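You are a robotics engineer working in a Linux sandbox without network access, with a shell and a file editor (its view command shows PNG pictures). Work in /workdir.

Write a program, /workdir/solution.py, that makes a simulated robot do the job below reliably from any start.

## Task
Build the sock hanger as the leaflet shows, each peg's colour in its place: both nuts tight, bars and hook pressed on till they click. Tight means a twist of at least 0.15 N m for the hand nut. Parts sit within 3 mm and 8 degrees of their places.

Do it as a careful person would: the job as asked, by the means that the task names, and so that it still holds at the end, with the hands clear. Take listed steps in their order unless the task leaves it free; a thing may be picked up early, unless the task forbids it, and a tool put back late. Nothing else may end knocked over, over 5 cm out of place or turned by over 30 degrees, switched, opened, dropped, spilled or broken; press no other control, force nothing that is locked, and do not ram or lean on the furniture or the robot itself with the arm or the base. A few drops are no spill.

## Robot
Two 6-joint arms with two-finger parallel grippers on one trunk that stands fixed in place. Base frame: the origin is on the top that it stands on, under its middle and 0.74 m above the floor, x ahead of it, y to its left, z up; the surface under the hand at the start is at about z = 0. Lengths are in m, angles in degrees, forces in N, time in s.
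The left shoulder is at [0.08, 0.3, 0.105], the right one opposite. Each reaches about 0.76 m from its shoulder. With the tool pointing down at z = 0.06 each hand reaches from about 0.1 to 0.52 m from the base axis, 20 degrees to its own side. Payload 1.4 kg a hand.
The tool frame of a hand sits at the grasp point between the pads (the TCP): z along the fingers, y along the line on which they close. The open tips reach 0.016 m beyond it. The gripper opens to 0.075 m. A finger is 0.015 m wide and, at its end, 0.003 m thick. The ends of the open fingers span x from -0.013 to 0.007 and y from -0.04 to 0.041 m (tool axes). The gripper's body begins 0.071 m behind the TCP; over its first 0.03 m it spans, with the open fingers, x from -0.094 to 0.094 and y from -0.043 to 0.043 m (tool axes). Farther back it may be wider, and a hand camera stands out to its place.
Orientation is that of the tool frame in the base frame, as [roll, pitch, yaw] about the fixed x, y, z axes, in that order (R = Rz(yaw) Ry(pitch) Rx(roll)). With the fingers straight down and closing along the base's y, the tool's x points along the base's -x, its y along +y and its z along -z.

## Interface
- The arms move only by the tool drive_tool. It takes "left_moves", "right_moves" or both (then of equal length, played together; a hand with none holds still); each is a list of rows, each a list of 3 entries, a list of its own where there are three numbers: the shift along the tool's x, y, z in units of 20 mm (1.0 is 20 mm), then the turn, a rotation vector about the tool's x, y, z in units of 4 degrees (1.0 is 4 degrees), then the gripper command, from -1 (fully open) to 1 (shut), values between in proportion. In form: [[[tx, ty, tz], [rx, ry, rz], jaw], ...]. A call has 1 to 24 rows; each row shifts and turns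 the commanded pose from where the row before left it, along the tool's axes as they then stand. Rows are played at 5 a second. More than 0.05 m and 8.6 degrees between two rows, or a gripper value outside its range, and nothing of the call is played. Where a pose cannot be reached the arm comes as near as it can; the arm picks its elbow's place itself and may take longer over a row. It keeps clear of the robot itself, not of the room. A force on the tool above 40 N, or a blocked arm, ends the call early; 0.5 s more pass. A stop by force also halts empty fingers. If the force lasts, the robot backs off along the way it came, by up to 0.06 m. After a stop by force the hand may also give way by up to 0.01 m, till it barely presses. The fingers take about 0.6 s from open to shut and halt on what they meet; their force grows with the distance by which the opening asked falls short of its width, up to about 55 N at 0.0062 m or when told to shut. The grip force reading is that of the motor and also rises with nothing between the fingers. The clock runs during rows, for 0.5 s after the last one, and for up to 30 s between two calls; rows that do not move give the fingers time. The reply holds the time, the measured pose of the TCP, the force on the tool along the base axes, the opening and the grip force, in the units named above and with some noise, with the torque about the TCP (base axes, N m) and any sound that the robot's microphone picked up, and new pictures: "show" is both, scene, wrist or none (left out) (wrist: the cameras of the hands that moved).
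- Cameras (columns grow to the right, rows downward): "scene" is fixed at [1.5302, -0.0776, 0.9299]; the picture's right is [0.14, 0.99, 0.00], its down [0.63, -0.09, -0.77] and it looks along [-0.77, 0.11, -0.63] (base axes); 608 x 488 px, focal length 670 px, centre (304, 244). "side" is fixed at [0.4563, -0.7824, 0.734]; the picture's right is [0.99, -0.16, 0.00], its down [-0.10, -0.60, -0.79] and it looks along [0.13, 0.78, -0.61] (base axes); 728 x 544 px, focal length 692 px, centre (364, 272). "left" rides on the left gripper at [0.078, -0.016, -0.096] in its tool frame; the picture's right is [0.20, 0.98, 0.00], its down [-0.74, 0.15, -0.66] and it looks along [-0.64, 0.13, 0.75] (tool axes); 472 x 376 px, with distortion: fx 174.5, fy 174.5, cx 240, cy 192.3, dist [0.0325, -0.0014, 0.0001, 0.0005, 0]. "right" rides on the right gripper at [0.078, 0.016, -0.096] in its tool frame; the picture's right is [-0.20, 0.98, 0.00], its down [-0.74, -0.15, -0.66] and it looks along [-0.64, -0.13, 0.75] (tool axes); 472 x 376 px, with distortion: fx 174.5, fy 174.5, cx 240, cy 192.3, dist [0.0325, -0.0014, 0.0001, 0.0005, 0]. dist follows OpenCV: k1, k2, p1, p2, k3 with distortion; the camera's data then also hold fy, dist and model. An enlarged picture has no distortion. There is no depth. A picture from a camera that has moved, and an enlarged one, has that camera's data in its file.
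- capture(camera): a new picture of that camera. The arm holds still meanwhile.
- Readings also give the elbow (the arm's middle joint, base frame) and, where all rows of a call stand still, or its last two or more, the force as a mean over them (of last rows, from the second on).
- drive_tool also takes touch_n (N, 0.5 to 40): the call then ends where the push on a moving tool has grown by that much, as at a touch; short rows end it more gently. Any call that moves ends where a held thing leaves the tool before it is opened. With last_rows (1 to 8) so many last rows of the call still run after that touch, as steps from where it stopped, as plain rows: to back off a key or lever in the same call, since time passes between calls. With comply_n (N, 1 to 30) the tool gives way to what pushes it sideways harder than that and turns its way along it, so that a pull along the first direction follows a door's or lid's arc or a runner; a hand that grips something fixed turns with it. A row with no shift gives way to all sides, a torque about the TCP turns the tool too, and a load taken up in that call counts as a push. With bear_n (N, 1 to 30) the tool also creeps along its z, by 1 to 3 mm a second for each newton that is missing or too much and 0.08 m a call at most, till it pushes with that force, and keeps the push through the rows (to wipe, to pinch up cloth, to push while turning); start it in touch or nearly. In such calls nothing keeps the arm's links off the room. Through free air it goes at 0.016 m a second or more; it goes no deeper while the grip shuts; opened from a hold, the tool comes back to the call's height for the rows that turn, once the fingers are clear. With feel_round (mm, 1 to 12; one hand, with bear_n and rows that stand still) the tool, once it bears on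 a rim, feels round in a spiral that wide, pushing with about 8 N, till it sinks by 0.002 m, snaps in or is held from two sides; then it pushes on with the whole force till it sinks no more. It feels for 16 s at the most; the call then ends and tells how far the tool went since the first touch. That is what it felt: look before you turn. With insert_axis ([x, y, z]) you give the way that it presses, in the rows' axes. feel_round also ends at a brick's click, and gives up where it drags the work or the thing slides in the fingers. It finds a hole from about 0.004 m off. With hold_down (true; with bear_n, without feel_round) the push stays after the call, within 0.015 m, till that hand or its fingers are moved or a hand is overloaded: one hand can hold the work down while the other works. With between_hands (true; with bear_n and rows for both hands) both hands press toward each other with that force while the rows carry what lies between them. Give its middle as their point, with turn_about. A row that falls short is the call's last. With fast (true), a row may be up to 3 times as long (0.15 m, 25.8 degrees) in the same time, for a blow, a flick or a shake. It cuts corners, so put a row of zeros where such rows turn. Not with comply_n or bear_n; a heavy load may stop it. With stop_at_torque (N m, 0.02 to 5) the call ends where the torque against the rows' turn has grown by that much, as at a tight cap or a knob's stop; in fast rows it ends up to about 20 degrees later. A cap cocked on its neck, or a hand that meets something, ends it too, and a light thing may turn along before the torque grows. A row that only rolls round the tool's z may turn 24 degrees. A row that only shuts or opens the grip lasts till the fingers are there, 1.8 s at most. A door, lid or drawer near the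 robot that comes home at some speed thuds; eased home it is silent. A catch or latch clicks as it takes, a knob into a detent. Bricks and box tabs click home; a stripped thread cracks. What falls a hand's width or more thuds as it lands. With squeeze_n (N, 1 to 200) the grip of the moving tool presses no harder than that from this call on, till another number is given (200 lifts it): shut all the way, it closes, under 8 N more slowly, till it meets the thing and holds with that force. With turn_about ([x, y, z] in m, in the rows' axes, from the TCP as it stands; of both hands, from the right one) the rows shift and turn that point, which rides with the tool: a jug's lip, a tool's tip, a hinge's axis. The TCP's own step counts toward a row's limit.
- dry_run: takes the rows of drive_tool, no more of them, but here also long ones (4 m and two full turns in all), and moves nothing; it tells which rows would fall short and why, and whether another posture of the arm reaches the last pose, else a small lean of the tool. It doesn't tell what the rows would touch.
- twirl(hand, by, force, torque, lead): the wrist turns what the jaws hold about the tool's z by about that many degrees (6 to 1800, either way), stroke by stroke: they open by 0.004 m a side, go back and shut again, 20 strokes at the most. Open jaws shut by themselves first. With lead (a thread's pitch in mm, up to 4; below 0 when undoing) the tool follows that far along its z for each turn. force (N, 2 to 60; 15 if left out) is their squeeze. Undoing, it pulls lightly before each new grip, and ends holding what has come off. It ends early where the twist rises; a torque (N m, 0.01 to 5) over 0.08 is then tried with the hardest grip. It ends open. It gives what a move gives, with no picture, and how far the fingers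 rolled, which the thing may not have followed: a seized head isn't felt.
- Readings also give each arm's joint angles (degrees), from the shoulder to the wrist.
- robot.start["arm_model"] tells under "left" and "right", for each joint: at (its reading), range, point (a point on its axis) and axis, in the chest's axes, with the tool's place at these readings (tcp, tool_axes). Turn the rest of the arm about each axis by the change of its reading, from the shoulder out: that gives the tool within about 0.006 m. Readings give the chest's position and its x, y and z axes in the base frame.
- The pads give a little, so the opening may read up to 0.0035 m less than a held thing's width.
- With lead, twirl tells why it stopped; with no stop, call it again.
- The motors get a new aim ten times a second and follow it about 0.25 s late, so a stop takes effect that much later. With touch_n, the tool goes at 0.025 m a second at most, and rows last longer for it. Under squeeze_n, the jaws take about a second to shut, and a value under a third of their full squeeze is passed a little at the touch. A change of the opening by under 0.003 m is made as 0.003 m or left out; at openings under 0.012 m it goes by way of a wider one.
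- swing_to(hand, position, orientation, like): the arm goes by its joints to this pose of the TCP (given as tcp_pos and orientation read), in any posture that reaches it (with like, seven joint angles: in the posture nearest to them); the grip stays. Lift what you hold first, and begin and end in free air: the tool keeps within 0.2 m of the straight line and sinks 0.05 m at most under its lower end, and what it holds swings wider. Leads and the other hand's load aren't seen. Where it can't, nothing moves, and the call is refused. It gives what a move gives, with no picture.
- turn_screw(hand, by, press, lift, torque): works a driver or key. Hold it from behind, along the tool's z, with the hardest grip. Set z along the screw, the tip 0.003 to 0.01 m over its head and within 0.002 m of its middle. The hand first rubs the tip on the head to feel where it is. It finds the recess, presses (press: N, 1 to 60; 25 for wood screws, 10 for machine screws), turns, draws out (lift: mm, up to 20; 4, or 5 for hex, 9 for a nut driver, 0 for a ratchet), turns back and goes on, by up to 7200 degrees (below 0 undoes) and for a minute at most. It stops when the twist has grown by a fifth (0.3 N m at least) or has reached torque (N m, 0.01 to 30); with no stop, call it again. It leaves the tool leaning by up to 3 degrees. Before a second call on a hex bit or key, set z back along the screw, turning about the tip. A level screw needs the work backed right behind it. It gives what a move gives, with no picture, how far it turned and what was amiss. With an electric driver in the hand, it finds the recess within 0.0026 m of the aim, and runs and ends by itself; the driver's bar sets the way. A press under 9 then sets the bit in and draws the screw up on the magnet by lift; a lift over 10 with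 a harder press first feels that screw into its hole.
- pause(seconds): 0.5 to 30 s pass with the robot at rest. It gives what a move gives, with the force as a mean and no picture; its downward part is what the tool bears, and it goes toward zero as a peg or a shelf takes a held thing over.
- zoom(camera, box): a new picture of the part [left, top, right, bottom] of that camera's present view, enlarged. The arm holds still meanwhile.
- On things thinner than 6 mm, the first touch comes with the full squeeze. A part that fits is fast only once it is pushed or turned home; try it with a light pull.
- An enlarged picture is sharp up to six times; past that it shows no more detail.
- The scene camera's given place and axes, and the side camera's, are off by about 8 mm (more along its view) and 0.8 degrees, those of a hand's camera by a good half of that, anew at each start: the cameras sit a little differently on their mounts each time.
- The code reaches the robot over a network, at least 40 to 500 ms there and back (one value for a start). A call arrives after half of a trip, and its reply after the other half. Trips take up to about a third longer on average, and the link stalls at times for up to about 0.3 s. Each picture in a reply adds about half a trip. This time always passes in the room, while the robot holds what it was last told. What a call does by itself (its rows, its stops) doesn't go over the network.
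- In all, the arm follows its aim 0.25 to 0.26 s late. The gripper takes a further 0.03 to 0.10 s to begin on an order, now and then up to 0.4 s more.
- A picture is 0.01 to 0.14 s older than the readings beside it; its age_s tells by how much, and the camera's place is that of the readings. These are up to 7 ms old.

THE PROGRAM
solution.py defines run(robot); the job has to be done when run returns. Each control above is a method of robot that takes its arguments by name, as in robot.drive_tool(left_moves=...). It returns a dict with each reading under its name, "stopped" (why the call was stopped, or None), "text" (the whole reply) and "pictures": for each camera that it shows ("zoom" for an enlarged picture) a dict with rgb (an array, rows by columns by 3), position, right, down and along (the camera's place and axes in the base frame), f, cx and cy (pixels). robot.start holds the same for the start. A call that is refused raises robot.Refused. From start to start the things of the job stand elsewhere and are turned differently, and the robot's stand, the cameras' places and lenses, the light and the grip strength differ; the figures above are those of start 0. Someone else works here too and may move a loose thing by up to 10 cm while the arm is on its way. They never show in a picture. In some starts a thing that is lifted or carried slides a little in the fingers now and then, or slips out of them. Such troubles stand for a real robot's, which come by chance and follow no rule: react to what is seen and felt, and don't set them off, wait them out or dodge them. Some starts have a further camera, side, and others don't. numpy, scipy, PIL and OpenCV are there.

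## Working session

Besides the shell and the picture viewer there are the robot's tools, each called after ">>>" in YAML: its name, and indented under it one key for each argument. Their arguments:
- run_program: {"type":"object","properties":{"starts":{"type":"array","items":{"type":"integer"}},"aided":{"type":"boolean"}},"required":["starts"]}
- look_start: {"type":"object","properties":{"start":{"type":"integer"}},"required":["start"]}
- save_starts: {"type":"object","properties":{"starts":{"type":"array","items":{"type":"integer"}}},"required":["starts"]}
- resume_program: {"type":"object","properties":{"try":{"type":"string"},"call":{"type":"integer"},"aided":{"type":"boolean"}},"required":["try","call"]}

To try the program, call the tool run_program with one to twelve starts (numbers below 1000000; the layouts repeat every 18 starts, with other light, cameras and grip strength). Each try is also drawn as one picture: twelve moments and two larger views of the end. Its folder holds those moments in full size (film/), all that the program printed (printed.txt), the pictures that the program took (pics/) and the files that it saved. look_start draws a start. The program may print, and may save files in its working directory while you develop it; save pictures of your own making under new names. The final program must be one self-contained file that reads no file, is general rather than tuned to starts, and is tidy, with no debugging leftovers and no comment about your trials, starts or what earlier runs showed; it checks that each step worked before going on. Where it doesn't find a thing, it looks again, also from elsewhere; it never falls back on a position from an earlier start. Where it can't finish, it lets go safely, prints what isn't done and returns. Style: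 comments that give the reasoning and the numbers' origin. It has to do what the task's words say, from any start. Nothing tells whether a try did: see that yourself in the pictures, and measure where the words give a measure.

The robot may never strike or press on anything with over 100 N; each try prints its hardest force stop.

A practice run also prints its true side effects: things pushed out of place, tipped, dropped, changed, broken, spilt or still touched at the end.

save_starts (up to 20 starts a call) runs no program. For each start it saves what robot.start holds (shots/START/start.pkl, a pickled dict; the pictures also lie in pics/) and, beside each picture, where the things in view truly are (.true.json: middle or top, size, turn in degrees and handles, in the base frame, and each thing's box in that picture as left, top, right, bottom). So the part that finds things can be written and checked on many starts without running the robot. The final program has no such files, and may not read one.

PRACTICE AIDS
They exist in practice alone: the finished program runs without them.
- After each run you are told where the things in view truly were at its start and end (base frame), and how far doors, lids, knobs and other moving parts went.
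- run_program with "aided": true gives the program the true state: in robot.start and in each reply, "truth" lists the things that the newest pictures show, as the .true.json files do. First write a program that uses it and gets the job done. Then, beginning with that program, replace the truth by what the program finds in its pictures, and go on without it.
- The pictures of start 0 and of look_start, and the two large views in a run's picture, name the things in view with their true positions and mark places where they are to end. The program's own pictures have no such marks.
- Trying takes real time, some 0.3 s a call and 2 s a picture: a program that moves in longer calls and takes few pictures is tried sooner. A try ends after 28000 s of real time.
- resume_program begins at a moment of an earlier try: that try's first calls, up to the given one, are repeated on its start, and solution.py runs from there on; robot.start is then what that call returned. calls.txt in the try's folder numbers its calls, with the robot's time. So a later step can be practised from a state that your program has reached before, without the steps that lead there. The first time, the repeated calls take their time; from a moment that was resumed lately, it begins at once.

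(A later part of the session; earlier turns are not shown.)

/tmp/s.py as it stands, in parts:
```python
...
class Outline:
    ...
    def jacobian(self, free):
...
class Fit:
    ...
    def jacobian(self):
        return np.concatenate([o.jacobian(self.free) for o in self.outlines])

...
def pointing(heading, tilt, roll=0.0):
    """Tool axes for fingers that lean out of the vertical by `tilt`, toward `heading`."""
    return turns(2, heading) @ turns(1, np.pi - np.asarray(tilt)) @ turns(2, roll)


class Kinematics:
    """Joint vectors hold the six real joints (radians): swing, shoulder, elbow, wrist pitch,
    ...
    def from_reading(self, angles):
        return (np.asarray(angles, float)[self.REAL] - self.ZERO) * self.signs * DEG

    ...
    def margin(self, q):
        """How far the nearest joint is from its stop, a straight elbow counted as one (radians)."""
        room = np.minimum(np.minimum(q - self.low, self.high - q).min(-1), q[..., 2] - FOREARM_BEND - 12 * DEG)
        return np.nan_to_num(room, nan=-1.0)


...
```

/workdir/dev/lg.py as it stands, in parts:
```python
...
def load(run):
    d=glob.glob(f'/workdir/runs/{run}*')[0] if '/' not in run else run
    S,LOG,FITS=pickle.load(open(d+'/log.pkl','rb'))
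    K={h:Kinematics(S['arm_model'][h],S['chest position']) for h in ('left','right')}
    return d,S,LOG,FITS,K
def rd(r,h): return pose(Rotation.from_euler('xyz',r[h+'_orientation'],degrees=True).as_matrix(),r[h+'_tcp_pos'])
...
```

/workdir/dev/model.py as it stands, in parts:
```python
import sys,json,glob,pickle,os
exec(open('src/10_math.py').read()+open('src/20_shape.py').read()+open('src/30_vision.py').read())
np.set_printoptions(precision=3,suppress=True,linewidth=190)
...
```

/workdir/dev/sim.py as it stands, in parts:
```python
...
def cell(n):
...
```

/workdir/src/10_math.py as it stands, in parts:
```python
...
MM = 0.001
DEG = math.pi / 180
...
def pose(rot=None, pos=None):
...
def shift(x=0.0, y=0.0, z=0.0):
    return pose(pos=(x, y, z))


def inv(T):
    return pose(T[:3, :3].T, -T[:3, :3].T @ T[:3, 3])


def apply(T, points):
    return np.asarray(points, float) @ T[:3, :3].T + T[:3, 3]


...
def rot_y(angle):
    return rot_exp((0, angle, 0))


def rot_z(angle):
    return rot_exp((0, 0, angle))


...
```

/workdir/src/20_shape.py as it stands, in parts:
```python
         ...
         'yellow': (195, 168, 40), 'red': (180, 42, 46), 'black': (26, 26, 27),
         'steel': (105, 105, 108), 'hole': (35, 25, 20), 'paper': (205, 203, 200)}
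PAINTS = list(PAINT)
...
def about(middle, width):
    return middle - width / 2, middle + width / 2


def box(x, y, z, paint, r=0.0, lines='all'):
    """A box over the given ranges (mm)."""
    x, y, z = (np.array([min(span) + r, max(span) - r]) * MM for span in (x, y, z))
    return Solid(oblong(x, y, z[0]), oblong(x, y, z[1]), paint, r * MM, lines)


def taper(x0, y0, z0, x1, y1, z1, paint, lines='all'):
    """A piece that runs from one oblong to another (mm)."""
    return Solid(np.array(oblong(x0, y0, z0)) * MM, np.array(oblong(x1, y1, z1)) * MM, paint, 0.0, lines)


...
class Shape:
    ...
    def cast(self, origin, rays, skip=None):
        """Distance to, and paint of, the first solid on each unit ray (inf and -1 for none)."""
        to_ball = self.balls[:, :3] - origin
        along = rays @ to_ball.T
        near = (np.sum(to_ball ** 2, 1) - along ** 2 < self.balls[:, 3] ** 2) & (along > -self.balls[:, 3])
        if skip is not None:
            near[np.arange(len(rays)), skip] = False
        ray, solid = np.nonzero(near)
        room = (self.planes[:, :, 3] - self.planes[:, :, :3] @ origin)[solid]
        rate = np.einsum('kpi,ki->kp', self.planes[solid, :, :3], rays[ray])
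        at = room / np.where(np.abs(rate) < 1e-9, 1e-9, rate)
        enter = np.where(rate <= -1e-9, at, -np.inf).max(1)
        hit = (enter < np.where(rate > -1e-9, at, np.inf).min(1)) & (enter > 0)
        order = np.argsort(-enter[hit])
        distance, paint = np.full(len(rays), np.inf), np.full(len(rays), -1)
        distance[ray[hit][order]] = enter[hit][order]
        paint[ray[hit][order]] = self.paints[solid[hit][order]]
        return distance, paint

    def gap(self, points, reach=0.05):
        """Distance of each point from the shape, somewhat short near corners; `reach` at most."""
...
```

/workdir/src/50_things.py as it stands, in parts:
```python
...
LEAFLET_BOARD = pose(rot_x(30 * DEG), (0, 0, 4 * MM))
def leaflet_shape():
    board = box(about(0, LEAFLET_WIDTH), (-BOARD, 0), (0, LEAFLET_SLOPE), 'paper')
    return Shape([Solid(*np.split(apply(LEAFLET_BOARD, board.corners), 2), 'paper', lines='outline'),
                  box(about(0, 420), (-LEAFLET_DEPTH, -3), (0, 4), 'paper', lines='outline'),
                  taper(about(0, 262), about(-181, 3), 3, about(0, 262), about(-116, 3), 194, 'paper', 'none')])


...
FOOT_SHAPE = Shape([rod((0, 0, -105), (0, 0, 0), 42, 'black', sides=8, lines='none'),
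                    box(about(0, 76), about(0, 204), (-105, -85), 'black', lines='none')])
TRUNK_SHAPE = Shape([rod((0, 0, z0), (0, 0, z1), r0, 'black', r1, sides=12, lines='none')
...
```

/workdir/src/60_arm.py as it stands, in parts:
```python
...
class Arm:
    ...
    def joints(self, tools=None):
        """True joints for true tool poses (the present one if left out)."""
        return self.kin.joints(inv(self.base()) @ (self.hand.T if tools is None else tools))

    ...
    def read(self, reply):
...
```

View /workdir/view/a.png

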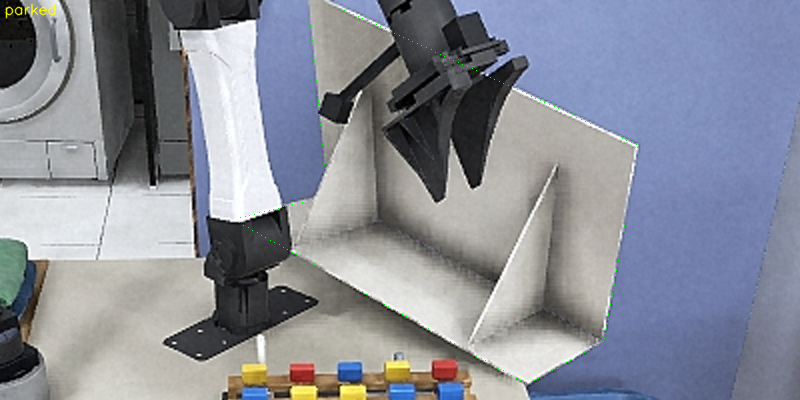

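```bash
cd /workdir; python3 - <<'E'
s=open('src/50_things.py').read()
s=s.replace("box(about(0, 76), about(0, 204), (-105, -85), 'black', lines='none')])","box(about(0, 76), about(0, 204), (-105, -35), 'clear', lines='none')])")
s=s.replace("""                  taper(about(0, 262), about(-181, 3), 3, about(0, 262), about(-116, 3), 194, 'paper', 'none')])""","""                  *(taper(about(x, 3), (-182, -4), 4, about(x, 3), about(-117, 3), 196, 'paper', 'none') for x in (-130, 130))])""")
open('src/50_things.py','w').write(s)
s=open('src/20_shape.py').read()
s=s.replace("'paper': (205, 203, 200)}","'paper': (205, 203, 200),\n         'clear': (0, 0, 0)}  # clear things are in the arms' way, but hide nothing")
s=s.replace("""        if skip is not None:
""","""        near &= self.paints != PAINTS.index('clear')
        if skip is not None:
""")
open('src/20_shape.py','w').write(s)
E
python3 - <<'E'
exec(open('/workdir/dev/sim.py').read())
c=cell(0); L,R=c.arms; res=[]
Gs=[LEAFLET_BOARD@pose(pointing(0,t*DEG),np.array([x,-1.5,301-12])*MM) for t,x in ((59,0),(65,0),(65,10),(68,20))]
rear=np.c_[np.linspace(-.21,.21,60),np.full(60,-.191),np.full(60,.002)]
for a in (-10,-5,0,5,10,15):
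  out=[]
  for x in np.arange(.13,.23,.01):
    for y in np.arange(.51,.60,.005):
        P=pose(rot_z(a*DEG),(x,y,0))@shift(y=.085)
        foot=L.foot.shape.gap(apply(inv(L.foot.T)@P,rear),.1).min()*1e3
        edge=min(x-y+.487,.787-x-y)/2**.5*1e3
        m=[min(L.kin.margin(L.joints(np.array([P@G,shift(z=.05)@P@G@pose(rot_y(-5*DEG))])))/DEG) for G in Gs]
        out.append((min(foot+20,edge,3*min(m)+20),a,round(x,3),round(y,3),round(foot),round(edge),np.round(m),L.joints(P@Gs[1])/DEG))
  out.sort(key=lambda o:-o[0]); print(*out[0])
E
```

```text
-7.552518099374161 -10 0.22 0.575 74 -6 [ 2. -9. -0.  3.] [ 86.99 -21.71 109.35  77.15  67.71 106.13]
36.39960731300779 -5 0.22 0.515 16 37 [15.  9. 20. 19.] [ 80.7  -42.86 120.95  64.62  62.61  81.89]
40.305086527633165 0 0.2 0.53 22 40 [15.  9. 19. 19.] [ 86.1  -42.31 120.72  64.92  62.85  82.58]
40.96194815852184 5 0.18 0.545 21 44 [16. 10. 20. 19.] [ 90.78 -41.7  120.67  63.87  62.66  82.03]
43.8406204335659 10 0.15 0.575 37 44 [14.  9. 18. 17.] [ 98.28 -36.11 118.33  64.71  64.1   86.6 ]
43.62962558203688 15 0.15 0.575 24 44 [26. 22. 25. 24.] [ 93.43 -42.07 122.81  52.53  57.72  71.01]
```

```bash
cd /workdir; python3 - <<'E'
exec(open('/workdir/dev/lg.py').read())
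S,LOG=pickle.load(open('runs/010_start2/log.pkl','rb')); k=Kinematics(S['arm_model']['left'],S['chest position'])
X=[];Y=[]
for run in (LOG,load('012')[2],load('011')[2]):
  for e in run:
    n,name,kw,r=e[:4]
    if name=='swing_to':
        aim=k.from_reading(kw['like']); q=k.joints(rd(r,'left')); tau=-k.jacobian(q).T@np.r_[r['left_wrist_force'],r['left_wrist_torque']]
        X.append(aim-q); Y.append(tau)
        if run is LOG and n in (23,26,27,28,37,38): print(n,(aim-q)/DEG,tau,r['left_wrist_force'],r['left_wrist_torque'],r['left_tcp_pos'][2])
X=np.array(X);Y=np.array(Y)
print([ (round(np.polyfit(X[:,j],Y[:,j],1)[0],1),round(np.corrcoef(X[:,j],Y[:,j])[0,1],2)) for j in range(6)])
# hand errors seen in the fits
for run in ('011','013'):
    d,S,LOG,FITS,K=load(run)
    for F in FITS:
        if F['free'][0][0]=='left':
            q,T,m,w=F['arms']['left']; print(run,F['n'],q/DEG,'true-read',(K['left'].joints(T)-q)/DEG,F['free'][0][2]*MMD)
E
```

```text
23 [ 0.09  0.77  0.58 -0.64 -0.21 -0.01] [-0.62  0.62  0.2  -0.1   0.18 -0.03] [0.1, 1.5, 1.5] [0.02, 0.06, 0.01] 0.0339
26 [ 0.05  1.95  1.95 -3.   -0.23 -0.04] [ 0.58  4.95  3.03  0.56 -0.19  0.07] [-2.0, 0.2, 10.7] [0.13, 0.16, 0.02] 0.033
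27 [ 0.08  3.    2.34 -4.04 -0.21 -0.02] [-0.31  6.31  3.51  0.45  0.14 -0.01] [-2.4, 2.8, 13.8] [0.18, 0.14, 0.04] 0.0324
28 [ 0.08  4.86  2.39 -5.25 -0.21 -0.01] [ 0.22  8.14  3.93  0.09 -0.05  0.01] [-5.7, 4.4, 18.3] [0.25, 0.24, 0.01] 0.0313
37 [ 0.2  -0.09  0.83 -0.21  0.54  0.33] [-0.36  2.55  2.86  1.26  0.14 -0.03] [3.4, -1.3, 6.1] [0.08, 0.03, 0.06] 0.1038
38 [ 0.23  0.83  1.16 -0.32  0.5   0.33] [ 0.26  2.44  1.82  0.34 -0.13  0.06] [-0.6, -0.4, 5.9] [0.06, 0.07, 0.03] 0.1024
[(np.float64(0.0), np.float64(0.0)), (np.float64(10.1), np.float64(0.3)), (np.float64(0.3), np.float64(0.01)), (np.float64(-1.0), np.float64(-0.03)), (np.float64(1.8), np.float64(0.09)), (np.float64(-0.1), np.float64(-0.04))]
011 17 [-15.7  -10.84 100.05  65.02  -0.73  -1.48] true-read [ 1.46  1.62 -0.47  1.63  1.58 -0.33] [0.2  0.26 0.27 0.09 0.08 0.05]
011 19 [-18.13  17.19  71.08  56.1   14.45  24.21] true-read [ 1.29  2.17 -1.83  2.84  1.41 -0.71] [0.41 0.38 0.61 0.1  0.09 0.12]
011 36 [-18.14  16.42  77.84  50.12  14.35  24.15] true-read [ 1.12  2.38 -2.01  2.88  1.46 -0.64] [0.27 0.28 0.42 0.08 0.08 0.11]
011 38 [-26.38  26.11  73.73  32.15   5.65   7.76] true-read [ 1.32  2.51 -2.68  3.57  1.69 -0.43] [0.22 0.19 0.32 0.07 0.08 0.09]
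011 55 [-26.82  25.93  79.72  26.3    5.35   7.66] true-read [ 1.38  2.53 -2.73  3.62  1.65 -0.52] [0.17 0.15 0.26 0.06 0.07 0.08]
011 57 [-41.66  -0.75  95.98  41.44  -4.99  -3.45] true-read [ 1.84  1.77 -0.73  2.16  2.02  0.08] [0.26 0.33 0.4  0.09 0.08 0.1 ]
011 60 [-86.99  26.91  59.61  29.87 -55.73  -6.5 ] true-read [1.83 0.43 1.44 0.69 2.67 0.45] [1.03 0.97 1.52 0.23 0.18 0.42]
013 17 [-15.71 -10.63  99.74  65.11  -0.53  -1.12] true-read [ 1.51  1.55 -0.42  1.66  1.6  -0.35] [0.2  0.26 0.27 0.09 0.08 0.05]
013 19 [-18.08  17.67  70.63  56.33  14.23  24.09] true-read [ 1.35  2.11 -1.77  2.87  1.43 -0.73] [0.42 0.37 0.6  0.1  0.09 0.12]
013 27 [-17.97  16.7   78.15  49.96  14.16  24.43] true-read [ 1.18  2.35 -1.95  2.91  1.48 -0.74] [0.28 0.27 0.4  0.08 0.08 0.11]
013 29 [-26.48  26.29  73.18  32.25   5.54   8.1 ] true-read [ 1.34  2.44 -2.57  3.57  1.73 -0.54] [0.24 0.2  0.33 0.07 0.08 0.1 ]
013 37 [-26.37  25.9   80.01  25.73   5.65   8.17] true-read [ 1.13  2.54 -2.93  3.81  1.56 -0.66] [0.16 0.15 0.25 0.06 0.07 0.08]
013 39 [-41.66  -0.88  96.38  41.54  -5.15  -3.37] true-read [ 1.81  1.8  -0.76  2.22  1.96 -0.03] [0.26 0.33 0.39 0.09 0.08 0.11]
013 42 [-86.88  27.35  59.72  30.83 -55.77  -6.42] true-read [1.65 0.53 1.32 0.81 2.51 0.3 ] [1.14 0.93 1.53 0.23 0.18 0.43]
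```

```bash
cd /workdir && ls -la && ls -la src dev && wc -l src/* dev/*.py
```

```text
total 108
drwxr-xr-x  9 agent agent  4096 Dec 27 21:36 .
drwxr-xr-x 22 root  root   4096 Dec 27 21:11 ..
drwxr-xr-x  2 agent agent  4096 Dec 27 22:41 dev
drwxr-xr-x  2 agent agent  4096 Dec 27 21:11 pics
drwxr-xr-x 17 agent agent  4096 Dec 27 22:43 runs
drwxr-xr-x 28 agent agent  4096 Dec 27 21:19 shots
-rw-r--r--  1 agent agent 66197 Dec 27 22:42 solution.py
drwxr-xr-x  2 agent agent  4096 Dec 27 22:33 src
drwxr-xr-x  3 agent agent  4096 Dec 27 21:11 start0
drwxr-xr-x  2 agent agent  4096 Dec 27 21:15 view
dev:
total 240
drwxr-xr-x 2 agent agent  4096 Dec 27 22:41 .
drwxr-xr-x 9 agent agent  4096 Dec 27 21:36 ..
-rw-r--r-- 1 agent agent   943 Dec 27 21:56 an5.py
-rw-r--r-- 1 agent agent 37245 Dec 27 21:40 ba.pkl
-rw-r--r-- 1 agent agent  5255 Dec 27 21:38 ba.py
-rw-r--r-- 1 agent agent   689 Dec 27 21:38 ba0.py
-rw-r--r-- 1 agent agent 37091 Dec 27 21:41 ba2.pkl
-rw-r--r-- 1 agent agent   973 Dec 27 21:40 ba2.py
-rwxr-xr-x 1 agent agent   248 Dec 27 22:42 build.sh
-rw-r--r-- 1 agent agent  1247 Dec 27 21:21 e2.py
-rw-r--r-- 1 agent agent  2349 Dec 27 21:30 e3.py
-rw-r--r-- 1 agent agent   407 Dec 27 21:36 e4.py
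-rw-r--r-- 1 agent agent  1931 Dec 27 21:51 e5.py
-rw-r--r-- 1 agent agent   848 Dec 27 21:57 e6.py
-rw-r--r-- 1 agent agent  1185 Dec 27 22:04 e7.py
-rw-r--r-- 1 agent agent  3125 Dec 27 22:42 e8.py
-rw-r--r-- 1 agent agent   782 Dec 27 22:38 e9.py
-rw-r--r-- 1 agent agent  1294 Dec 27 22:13 env.py
-rw-r--r-- 1 agent agent  2506 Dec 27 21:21 explib.py
-rw-r--r-- 1 agent agent  2880 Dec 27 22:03 feas.py
-rw-r--r-- 1 agent agent  1084 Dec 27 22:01 fing.pkl
-rw-r--r-- 1 agent agent  1488 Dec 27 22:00 fing0.py
-rw-r--r-- 1 agent agent  3895 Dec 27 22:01 fing1.py
-rw-r--r-- 1 agent agent  2216 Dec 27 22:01 gba.py
-rw-r--r-- 1 agent agent  6031 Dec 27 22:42 hooks.py
-rw-r--r-- 1 agent agent   787 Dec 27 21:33 jlog.py
-rw-r--r-- 1 agent agent  2020 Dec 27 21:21 kin0.py
-rw-r--r-- 1 agent agent  1743 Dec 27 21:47 leaf.py
-rw-r--r-- 1 agent agent  1964 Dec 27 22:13 leaf2.py
-rw-r--r-- 1 agent agent  3038 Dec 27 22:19 leaflets.pkl
-rw-r--r-- 1 agent agent  1383 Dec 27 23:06 lg.py
-rw-r--r-- 1 agent agent  3448 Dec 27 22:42 mock.py
-rw-r--r-- 1 agent agent  5617 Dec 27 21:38 model.py
-rw-r--r-- 1 agent agent   860 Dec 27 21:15 montage.py
-rw-r--r-- 1 agent agent  1482 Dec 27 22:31 sim.py
-rw-r--r-- 1 agent agent  1625 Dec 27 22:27 t1.py
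-rw-r--r-- 1 agent agent  1723 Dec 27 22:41 t2.py
-rw-r--r-- 1 agent agent   489 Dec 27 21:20 tri.py
-rw-r--r-- 1 agent agent  2788 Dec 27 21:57 xlib.py

src:
total 80
drwxr-xr-x 2 agent agent  4096 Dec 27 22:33 .
drwxr-xr-x 9 agent agent  4096 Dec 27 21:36 ..
-rw-r--r-- 1 agent agent  1874 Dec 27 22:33 10_math.py
-rw-r--r-- 1 agent agent  7188 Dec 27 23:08 20_shape.py
-rw-r--r-- 1 agent agent 14843 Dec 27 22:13 30_vision.py
-rw-r--r-- 1 agent agent  4359 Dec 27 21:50 40_kinematics.py
-rw-r--r-- 1 agent agent  7084 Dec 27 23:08 50_things.py
-rw-r--r-- 1 agent agent 13078 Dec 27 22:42 60_arm.py
-rw-r--r-- 1 agent agent  8768 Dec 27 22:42 70_cell.py
    90 src/10_math.py
   133 src/20_shape.py
   290 src/30_vision.py
    91 src/40_kinematics.py
   130 src/50_things.py
   249 src/60_arm.py
   160 src/70_cell.py
    11 dev/an5.py
    79 dev/ba.py
    12 dev/ba0.py
    14 dev/ba2.py
    23 dev/e2.py
    42 dev/e3.py
     8 dev/e4.py
    35 dev/e5.py
    16 dev/e6.py
    21 dev/e7.py
    50 dev/e8.py
    18 dev/e9.py
    24 dev/env.py
    47 dev/explib.py
    38 dev/feas.py
    24 dev/fing0.py
    49 dev/fing1.py
    34 dev/gba.py
   104 dev/hooks.py
    12 dev/jlog.py
    43 dev/kin0.py
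    30 dev/leaf.py
    25 dev/leaf2.py
    25 dev/lg.py
    48 dev/mock.py
    68 dev/model.py
    15 dev/montage.py
    30 dev/sim.py
    24 dev/t1.py
    30 dev/t2.py
    11 dev/tri.py
    51 dev/xlib.py
  2204 total
```

```bash
cd /workdir && cat src/10_math.py src/20_shape.py
```

```text
import math

import cv2
import numpy as np
from scipy.linalg import block_diag
from scipy.spatial.transform import Rotation

MM = 0.001
DEG = math.pi / 180
UP = np.array([0.0, 0.0, 1.0])


# ---------------------------------------------------------------- poses

def pose(rot=None, pos=None):
    out = np.eye(4)
    if rot is not None:
        out[:3, :3] = rot
    if pos is not None:
        out[:3, 3] = pos
    return out


def shift(x=0.0, y=0.0, z=0.0):
    return pose(pos=(x, y, z))


def inv(T):
    return pose(T[:3, :3].T, -T[:3, :3].T @ T[:3, 3])


def apply(T, points):
    return np.asarray(points, float) @ T[:3, :3].T + T[:3, 3]


def rot_exp(vector):
    return cv2.Rodrigues(np.asarray(vector, float))[0]


def rot_log(rot):
    return Rotation.from_matrix(rot).as_rotvec()


def rot_x(angle):
    return rot_exp((angle, 0, 0))


def rot_y(angle):
    return rot_exp((0, angle, 0))


def rot_z(angle):
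    return rot_exp((0, 0, angle))


def step_pose(T, step):
    """T shifted by step[:3] and turned by step[3:], both along its own axes."""
    return T @ pose(rot_exp(step[3:]), step[:3])


def pose_step(A, B):
    """The step that step_pose needs to get from A to B."""
    D = inv(A) @ B
    return np.r_[D[:3, 3], rot_log(D[:3, :3])]


def blend(A, B, part):
    return step_pose(A, part * pose_step(A, B))


def yaw_of(T):
    return math.atan2(T[1, 0], T[0, 0])


def lean_of(T):
    return math.acos(min(1.0, T[2, 2]))


def wrap(angle, period=2 * math.pi):
    return (angle + period / 2) % period - period / 2


def unit(vectors):
    return vectors / np.maximum(np.linalg.norm(vectors, axis=-1, keepdims=True), 1e-12)


def spread(shift_mm, turn_deg):
    """Covariance of a pose from standard deviations (one number, or one per axis)."""
    return np.diag(np.r_[np.broadcast_to(shift_mm, 3) * MM, np.broadcast_to(turn_deg, 3) * DEG] ** 2)


# ---------------------------------------------------------------- shapes

# Surface colours as the cameras show them in even light (RGB).
PAINT = {'mat': (68, 68, 76), 'table': (195, 192, 184), 'white': (215, 215, 218),
         'teal': (45, 145, 145), 'wood': (165, 122, 72), 'orange': (210, 112, 40),
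         'brass': (170, 135, 40), 'grey': (120, 125, 138), 'blue': (40, 95, 190),
         'yellow': (195, 168, 40), 'red': (180, 42, 46), 'black': (26, 26, 27),
         'steel': (105, 105, 108), 'hole': (35, 25, 20), 'paper': (205, 203, 200),
         'clear': (0, 0, 0)}  # clear things are in the arms' way, but hide nothing
PAINTS = list(PAINT)


class Solid:
    """A convex piece between two like polygons, with its edges rounded by `r`.
    `lines` says which edges are looked for in pictures: all, the outline or none."""

    def __init__(self, low, high, paint, r=0.0, lines='all'):
        low, high = np.asarray(low, float), np.asarray(high, float)
        n, nxt = len(low), np.roll(np.arange(len(low)), -1)
        self.corners = np.r_[low, high]
        middle = self.corners.mean(0)
        normals = unit(np.r_[np.cross(high[nxt] - low, high - low[nxt]),
                             [np.cross(ring - middle, ring[nxt] - middle).sum(0) for ring in (low, high)]])
        centres = np.r_[(low + low[nxt] + high + high[nxt]) / 4, [low.mean(0), high.mean(0)]]
        normals *= np.sign(np.sum(normals * (centres - middle), 1))[:, None]
        self.planes = np.c_[normals, (self.corners @ normals.T).max(0) + r]
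        sides = normals[:n]
        self.a, self.b = np.r_[low, high, low[nxt]], np.r_[low[nxt], high[nxt], high[nxt]]
        self.n1 = np.r_[sides, sides, sides]
        self.n2 = np.r_[np.tile(normals[n], (n, 1)), np.tile(normals[n + 1], (n, 1)), sides[nxt]]
        self.ball = np.r_[middle, np.linalg.norm(self.corners - middle, axis=1).max() + r]
        self.paint, self.r, self.lines = PAINTS.index(paint), r, lines


def oblong(x, y, z):
    return [(x[0], y[0], z), (x[1], y[0], z), (x[1], y[1], z), (x[0], y[1], z)]


def about(middle, width):
    return middle - width / 2, middle + width / 2


def box(x, y, z, paint, r=0.0, lines='all'):
    """A box over the given ranges (mm)."""
    x, y, z = (np.array([min(span) + r, max(span) - r]) * MM for span in (x, y, z))
    return Solid(oblong(x, y, z[0]), oblong(x, y, z[1]), paint, r * MM, lines)


def taper(x0, y0, z0, x1, y1, z1, paint, lines='all'):
    """A piece that runs from one oblong to another (mm)."""
    return Solid(np.array(oblong(x0, y0, z0)) * MM, np.array(oblong(x1, y1, z1)) * MM, paint, 0.0, lines)


def rod(a, b, radius, paint, end_radius=None, sides=20, lines='all'):
    """A round piece from point a to point b (mm)."""
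    a, b = np.array(a, float), np.array(b, float)
    axis = unit(b - a)
    e1 = unit(np.cross(axis, (0.0, 1.0, 0.0) if abs(axis[1]) < 0.9 else (1.0, 0.0, 0.0)))
    angles = np.arange(sides) * 2 * math.pi / sides
    ring = np.outer(np.cos(angles), e1) + np.outer(np.sin(angles), np.cross(axis, e1))
    ring *= 2 / (1 + math.cos(math.pi / sides))
    return Solid((a + radius * ring) * MM, (b + (end_radius or radius) * ring) * MM, paint, 0.0, lines)


class Shape:
    """Solids gathered into arrays, for casting rays, measuring gaps and drawing edges."""

    def __init__(self, solids):
        self.solids = solids
        most = max(len(s.planes) for s in solids)
        self.planes = np.array([s.planes[np.arange(most) % len(s.planes)] for s in solids])
        self.balls = np.array([s.ball for s in solids])
        self.paints = np.array([s.paint for s in solids])
        self.a, self.b, self.n1, self.n2 = (np.concatenate([getattr(s, key) for s in solids])
                                            for key in ('a', 'b', 'n1', 'n2'))
        self.owner = np.concatenate([np.full(len(s.a), i) for i, s in enumerate(solids)])
        self.r = np.array([s.r for s in solids])[self.owner]
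        lines = np.array([s.lines for s in solids])[self.owner]
        self.drawn = lines != 'none'
        self.sharp = (lines == 'all') & (np.sum(self.n1 * self.n2, 1) < math.cos(35 * DEG))
        self.corners = np.concatenate([s.corners for s in solids])
        self.low, self.high = self.corners.min(0) - self.r.max(), self.corners.max(0) + self.r.max()
        self.middle, self.radius = (self.low + self.high) / 2, np.linalg.norm(self.high - self.low) / 2

    def cast(self, origin, rays, skip=None):
        """Distance to, and paint of, the first solid on each unit ray (inf and -1 for none)."""
        to_ball = self.balls[:, :3] - origin
        along = rays @ to_ball.T
        near = (np.sum(to_ball ** 2, 1) - along ** 2 < self.balls[:, 3] ** 2) & (along > -self.balls[:, 3])
        near &= self.paints != PAINTS.index('clear')
        if skip is not None:
            near[np.arange(len(rays)), skip] = False
        ray, solid = np.nonzero(near)
        room = (self.planes[:, :, 3] - self.planes[:, :, :3] @ origin)[solid]
        rate = np.einsum('kpi,ki->kp', self.planes[solid, :, :3], rays[ray])
        at = room / np.where(np.abs(rate) < 1e-9, 1e-9, rate)
        enter = np.where(rate <= -1e-9, at, -np.inf).max(1)
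        hit = (enter < np.where(rate > -1e-9, at, np.inf).min(1)) & (enter > 0)
        order = np.argsort(-enter[hit])
        distance, paint = np.full(len(rays), np.inf), np.full(len(rays), -1)
        distance[ray[hit][order]] = enter[hit][order]
        paint[ray[hit][order]] = self.paints[solid[hit][order]]
        return distance, paint

    def gap(self, points, reach=0.05):
        """Distance of each point from the shape, somewhat short near corners; `reach` at most."""
        flat = points.reshape(-1, 3)
        out = np.full(len(flat), reach)
        close = np.nonzero(np.all((flat > self.low - reach) & (flat < self.high + reach), 1))[0]
        flat = flat[close].T
        for solid in self.solids if len(close) else ():
            out[close] = np.minimum(out[close], (solid.planes[:, :3] @ flat - solid.planes[:, 3:]).max(0))
        return out.reshape(points.shape[:-1])

    def skin(self, spacing):
        """Points on the surface, about `spacing` apart, the corners among them."""
        points = []
        for solid in self.solids:
            low, high = np.split(solid.corners, 2)
            count = int(np.linalg.norm(high - low, axis=1).max() / spacing) + 2
            rings = [low + t * (high - low) for t in np.linspace(0, 1, count)]
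            for cap in (low, high):
                count = int(np.linalg.norm(cap - cap.mean(0), axis=1).max() / spacing) + 2
                rings += [cap.mean(0) + t * (cap - cap.mean(0)) for t in np.linspace(0, 1, count)[:-1]]
            for ring in rings:
                for a, b in zip(ring, np.roll(ring, 1, 0)):
                    points.append(np.linspace(a, b, int(np.linalg.norm(b - a) / spacing) + 1, endpoint=False))
        points = np.concatenate(points)
        points = points[np.argsort(-np.linalg.norm(points - self.middle, axis=1))]
        points = points[self.gap(points) > -self.r.max() - 0.5 * MM]
        return points[np.unique(np.floor(points / (0.8 * spacing)), axis=0, return_index=True)[1]]
```

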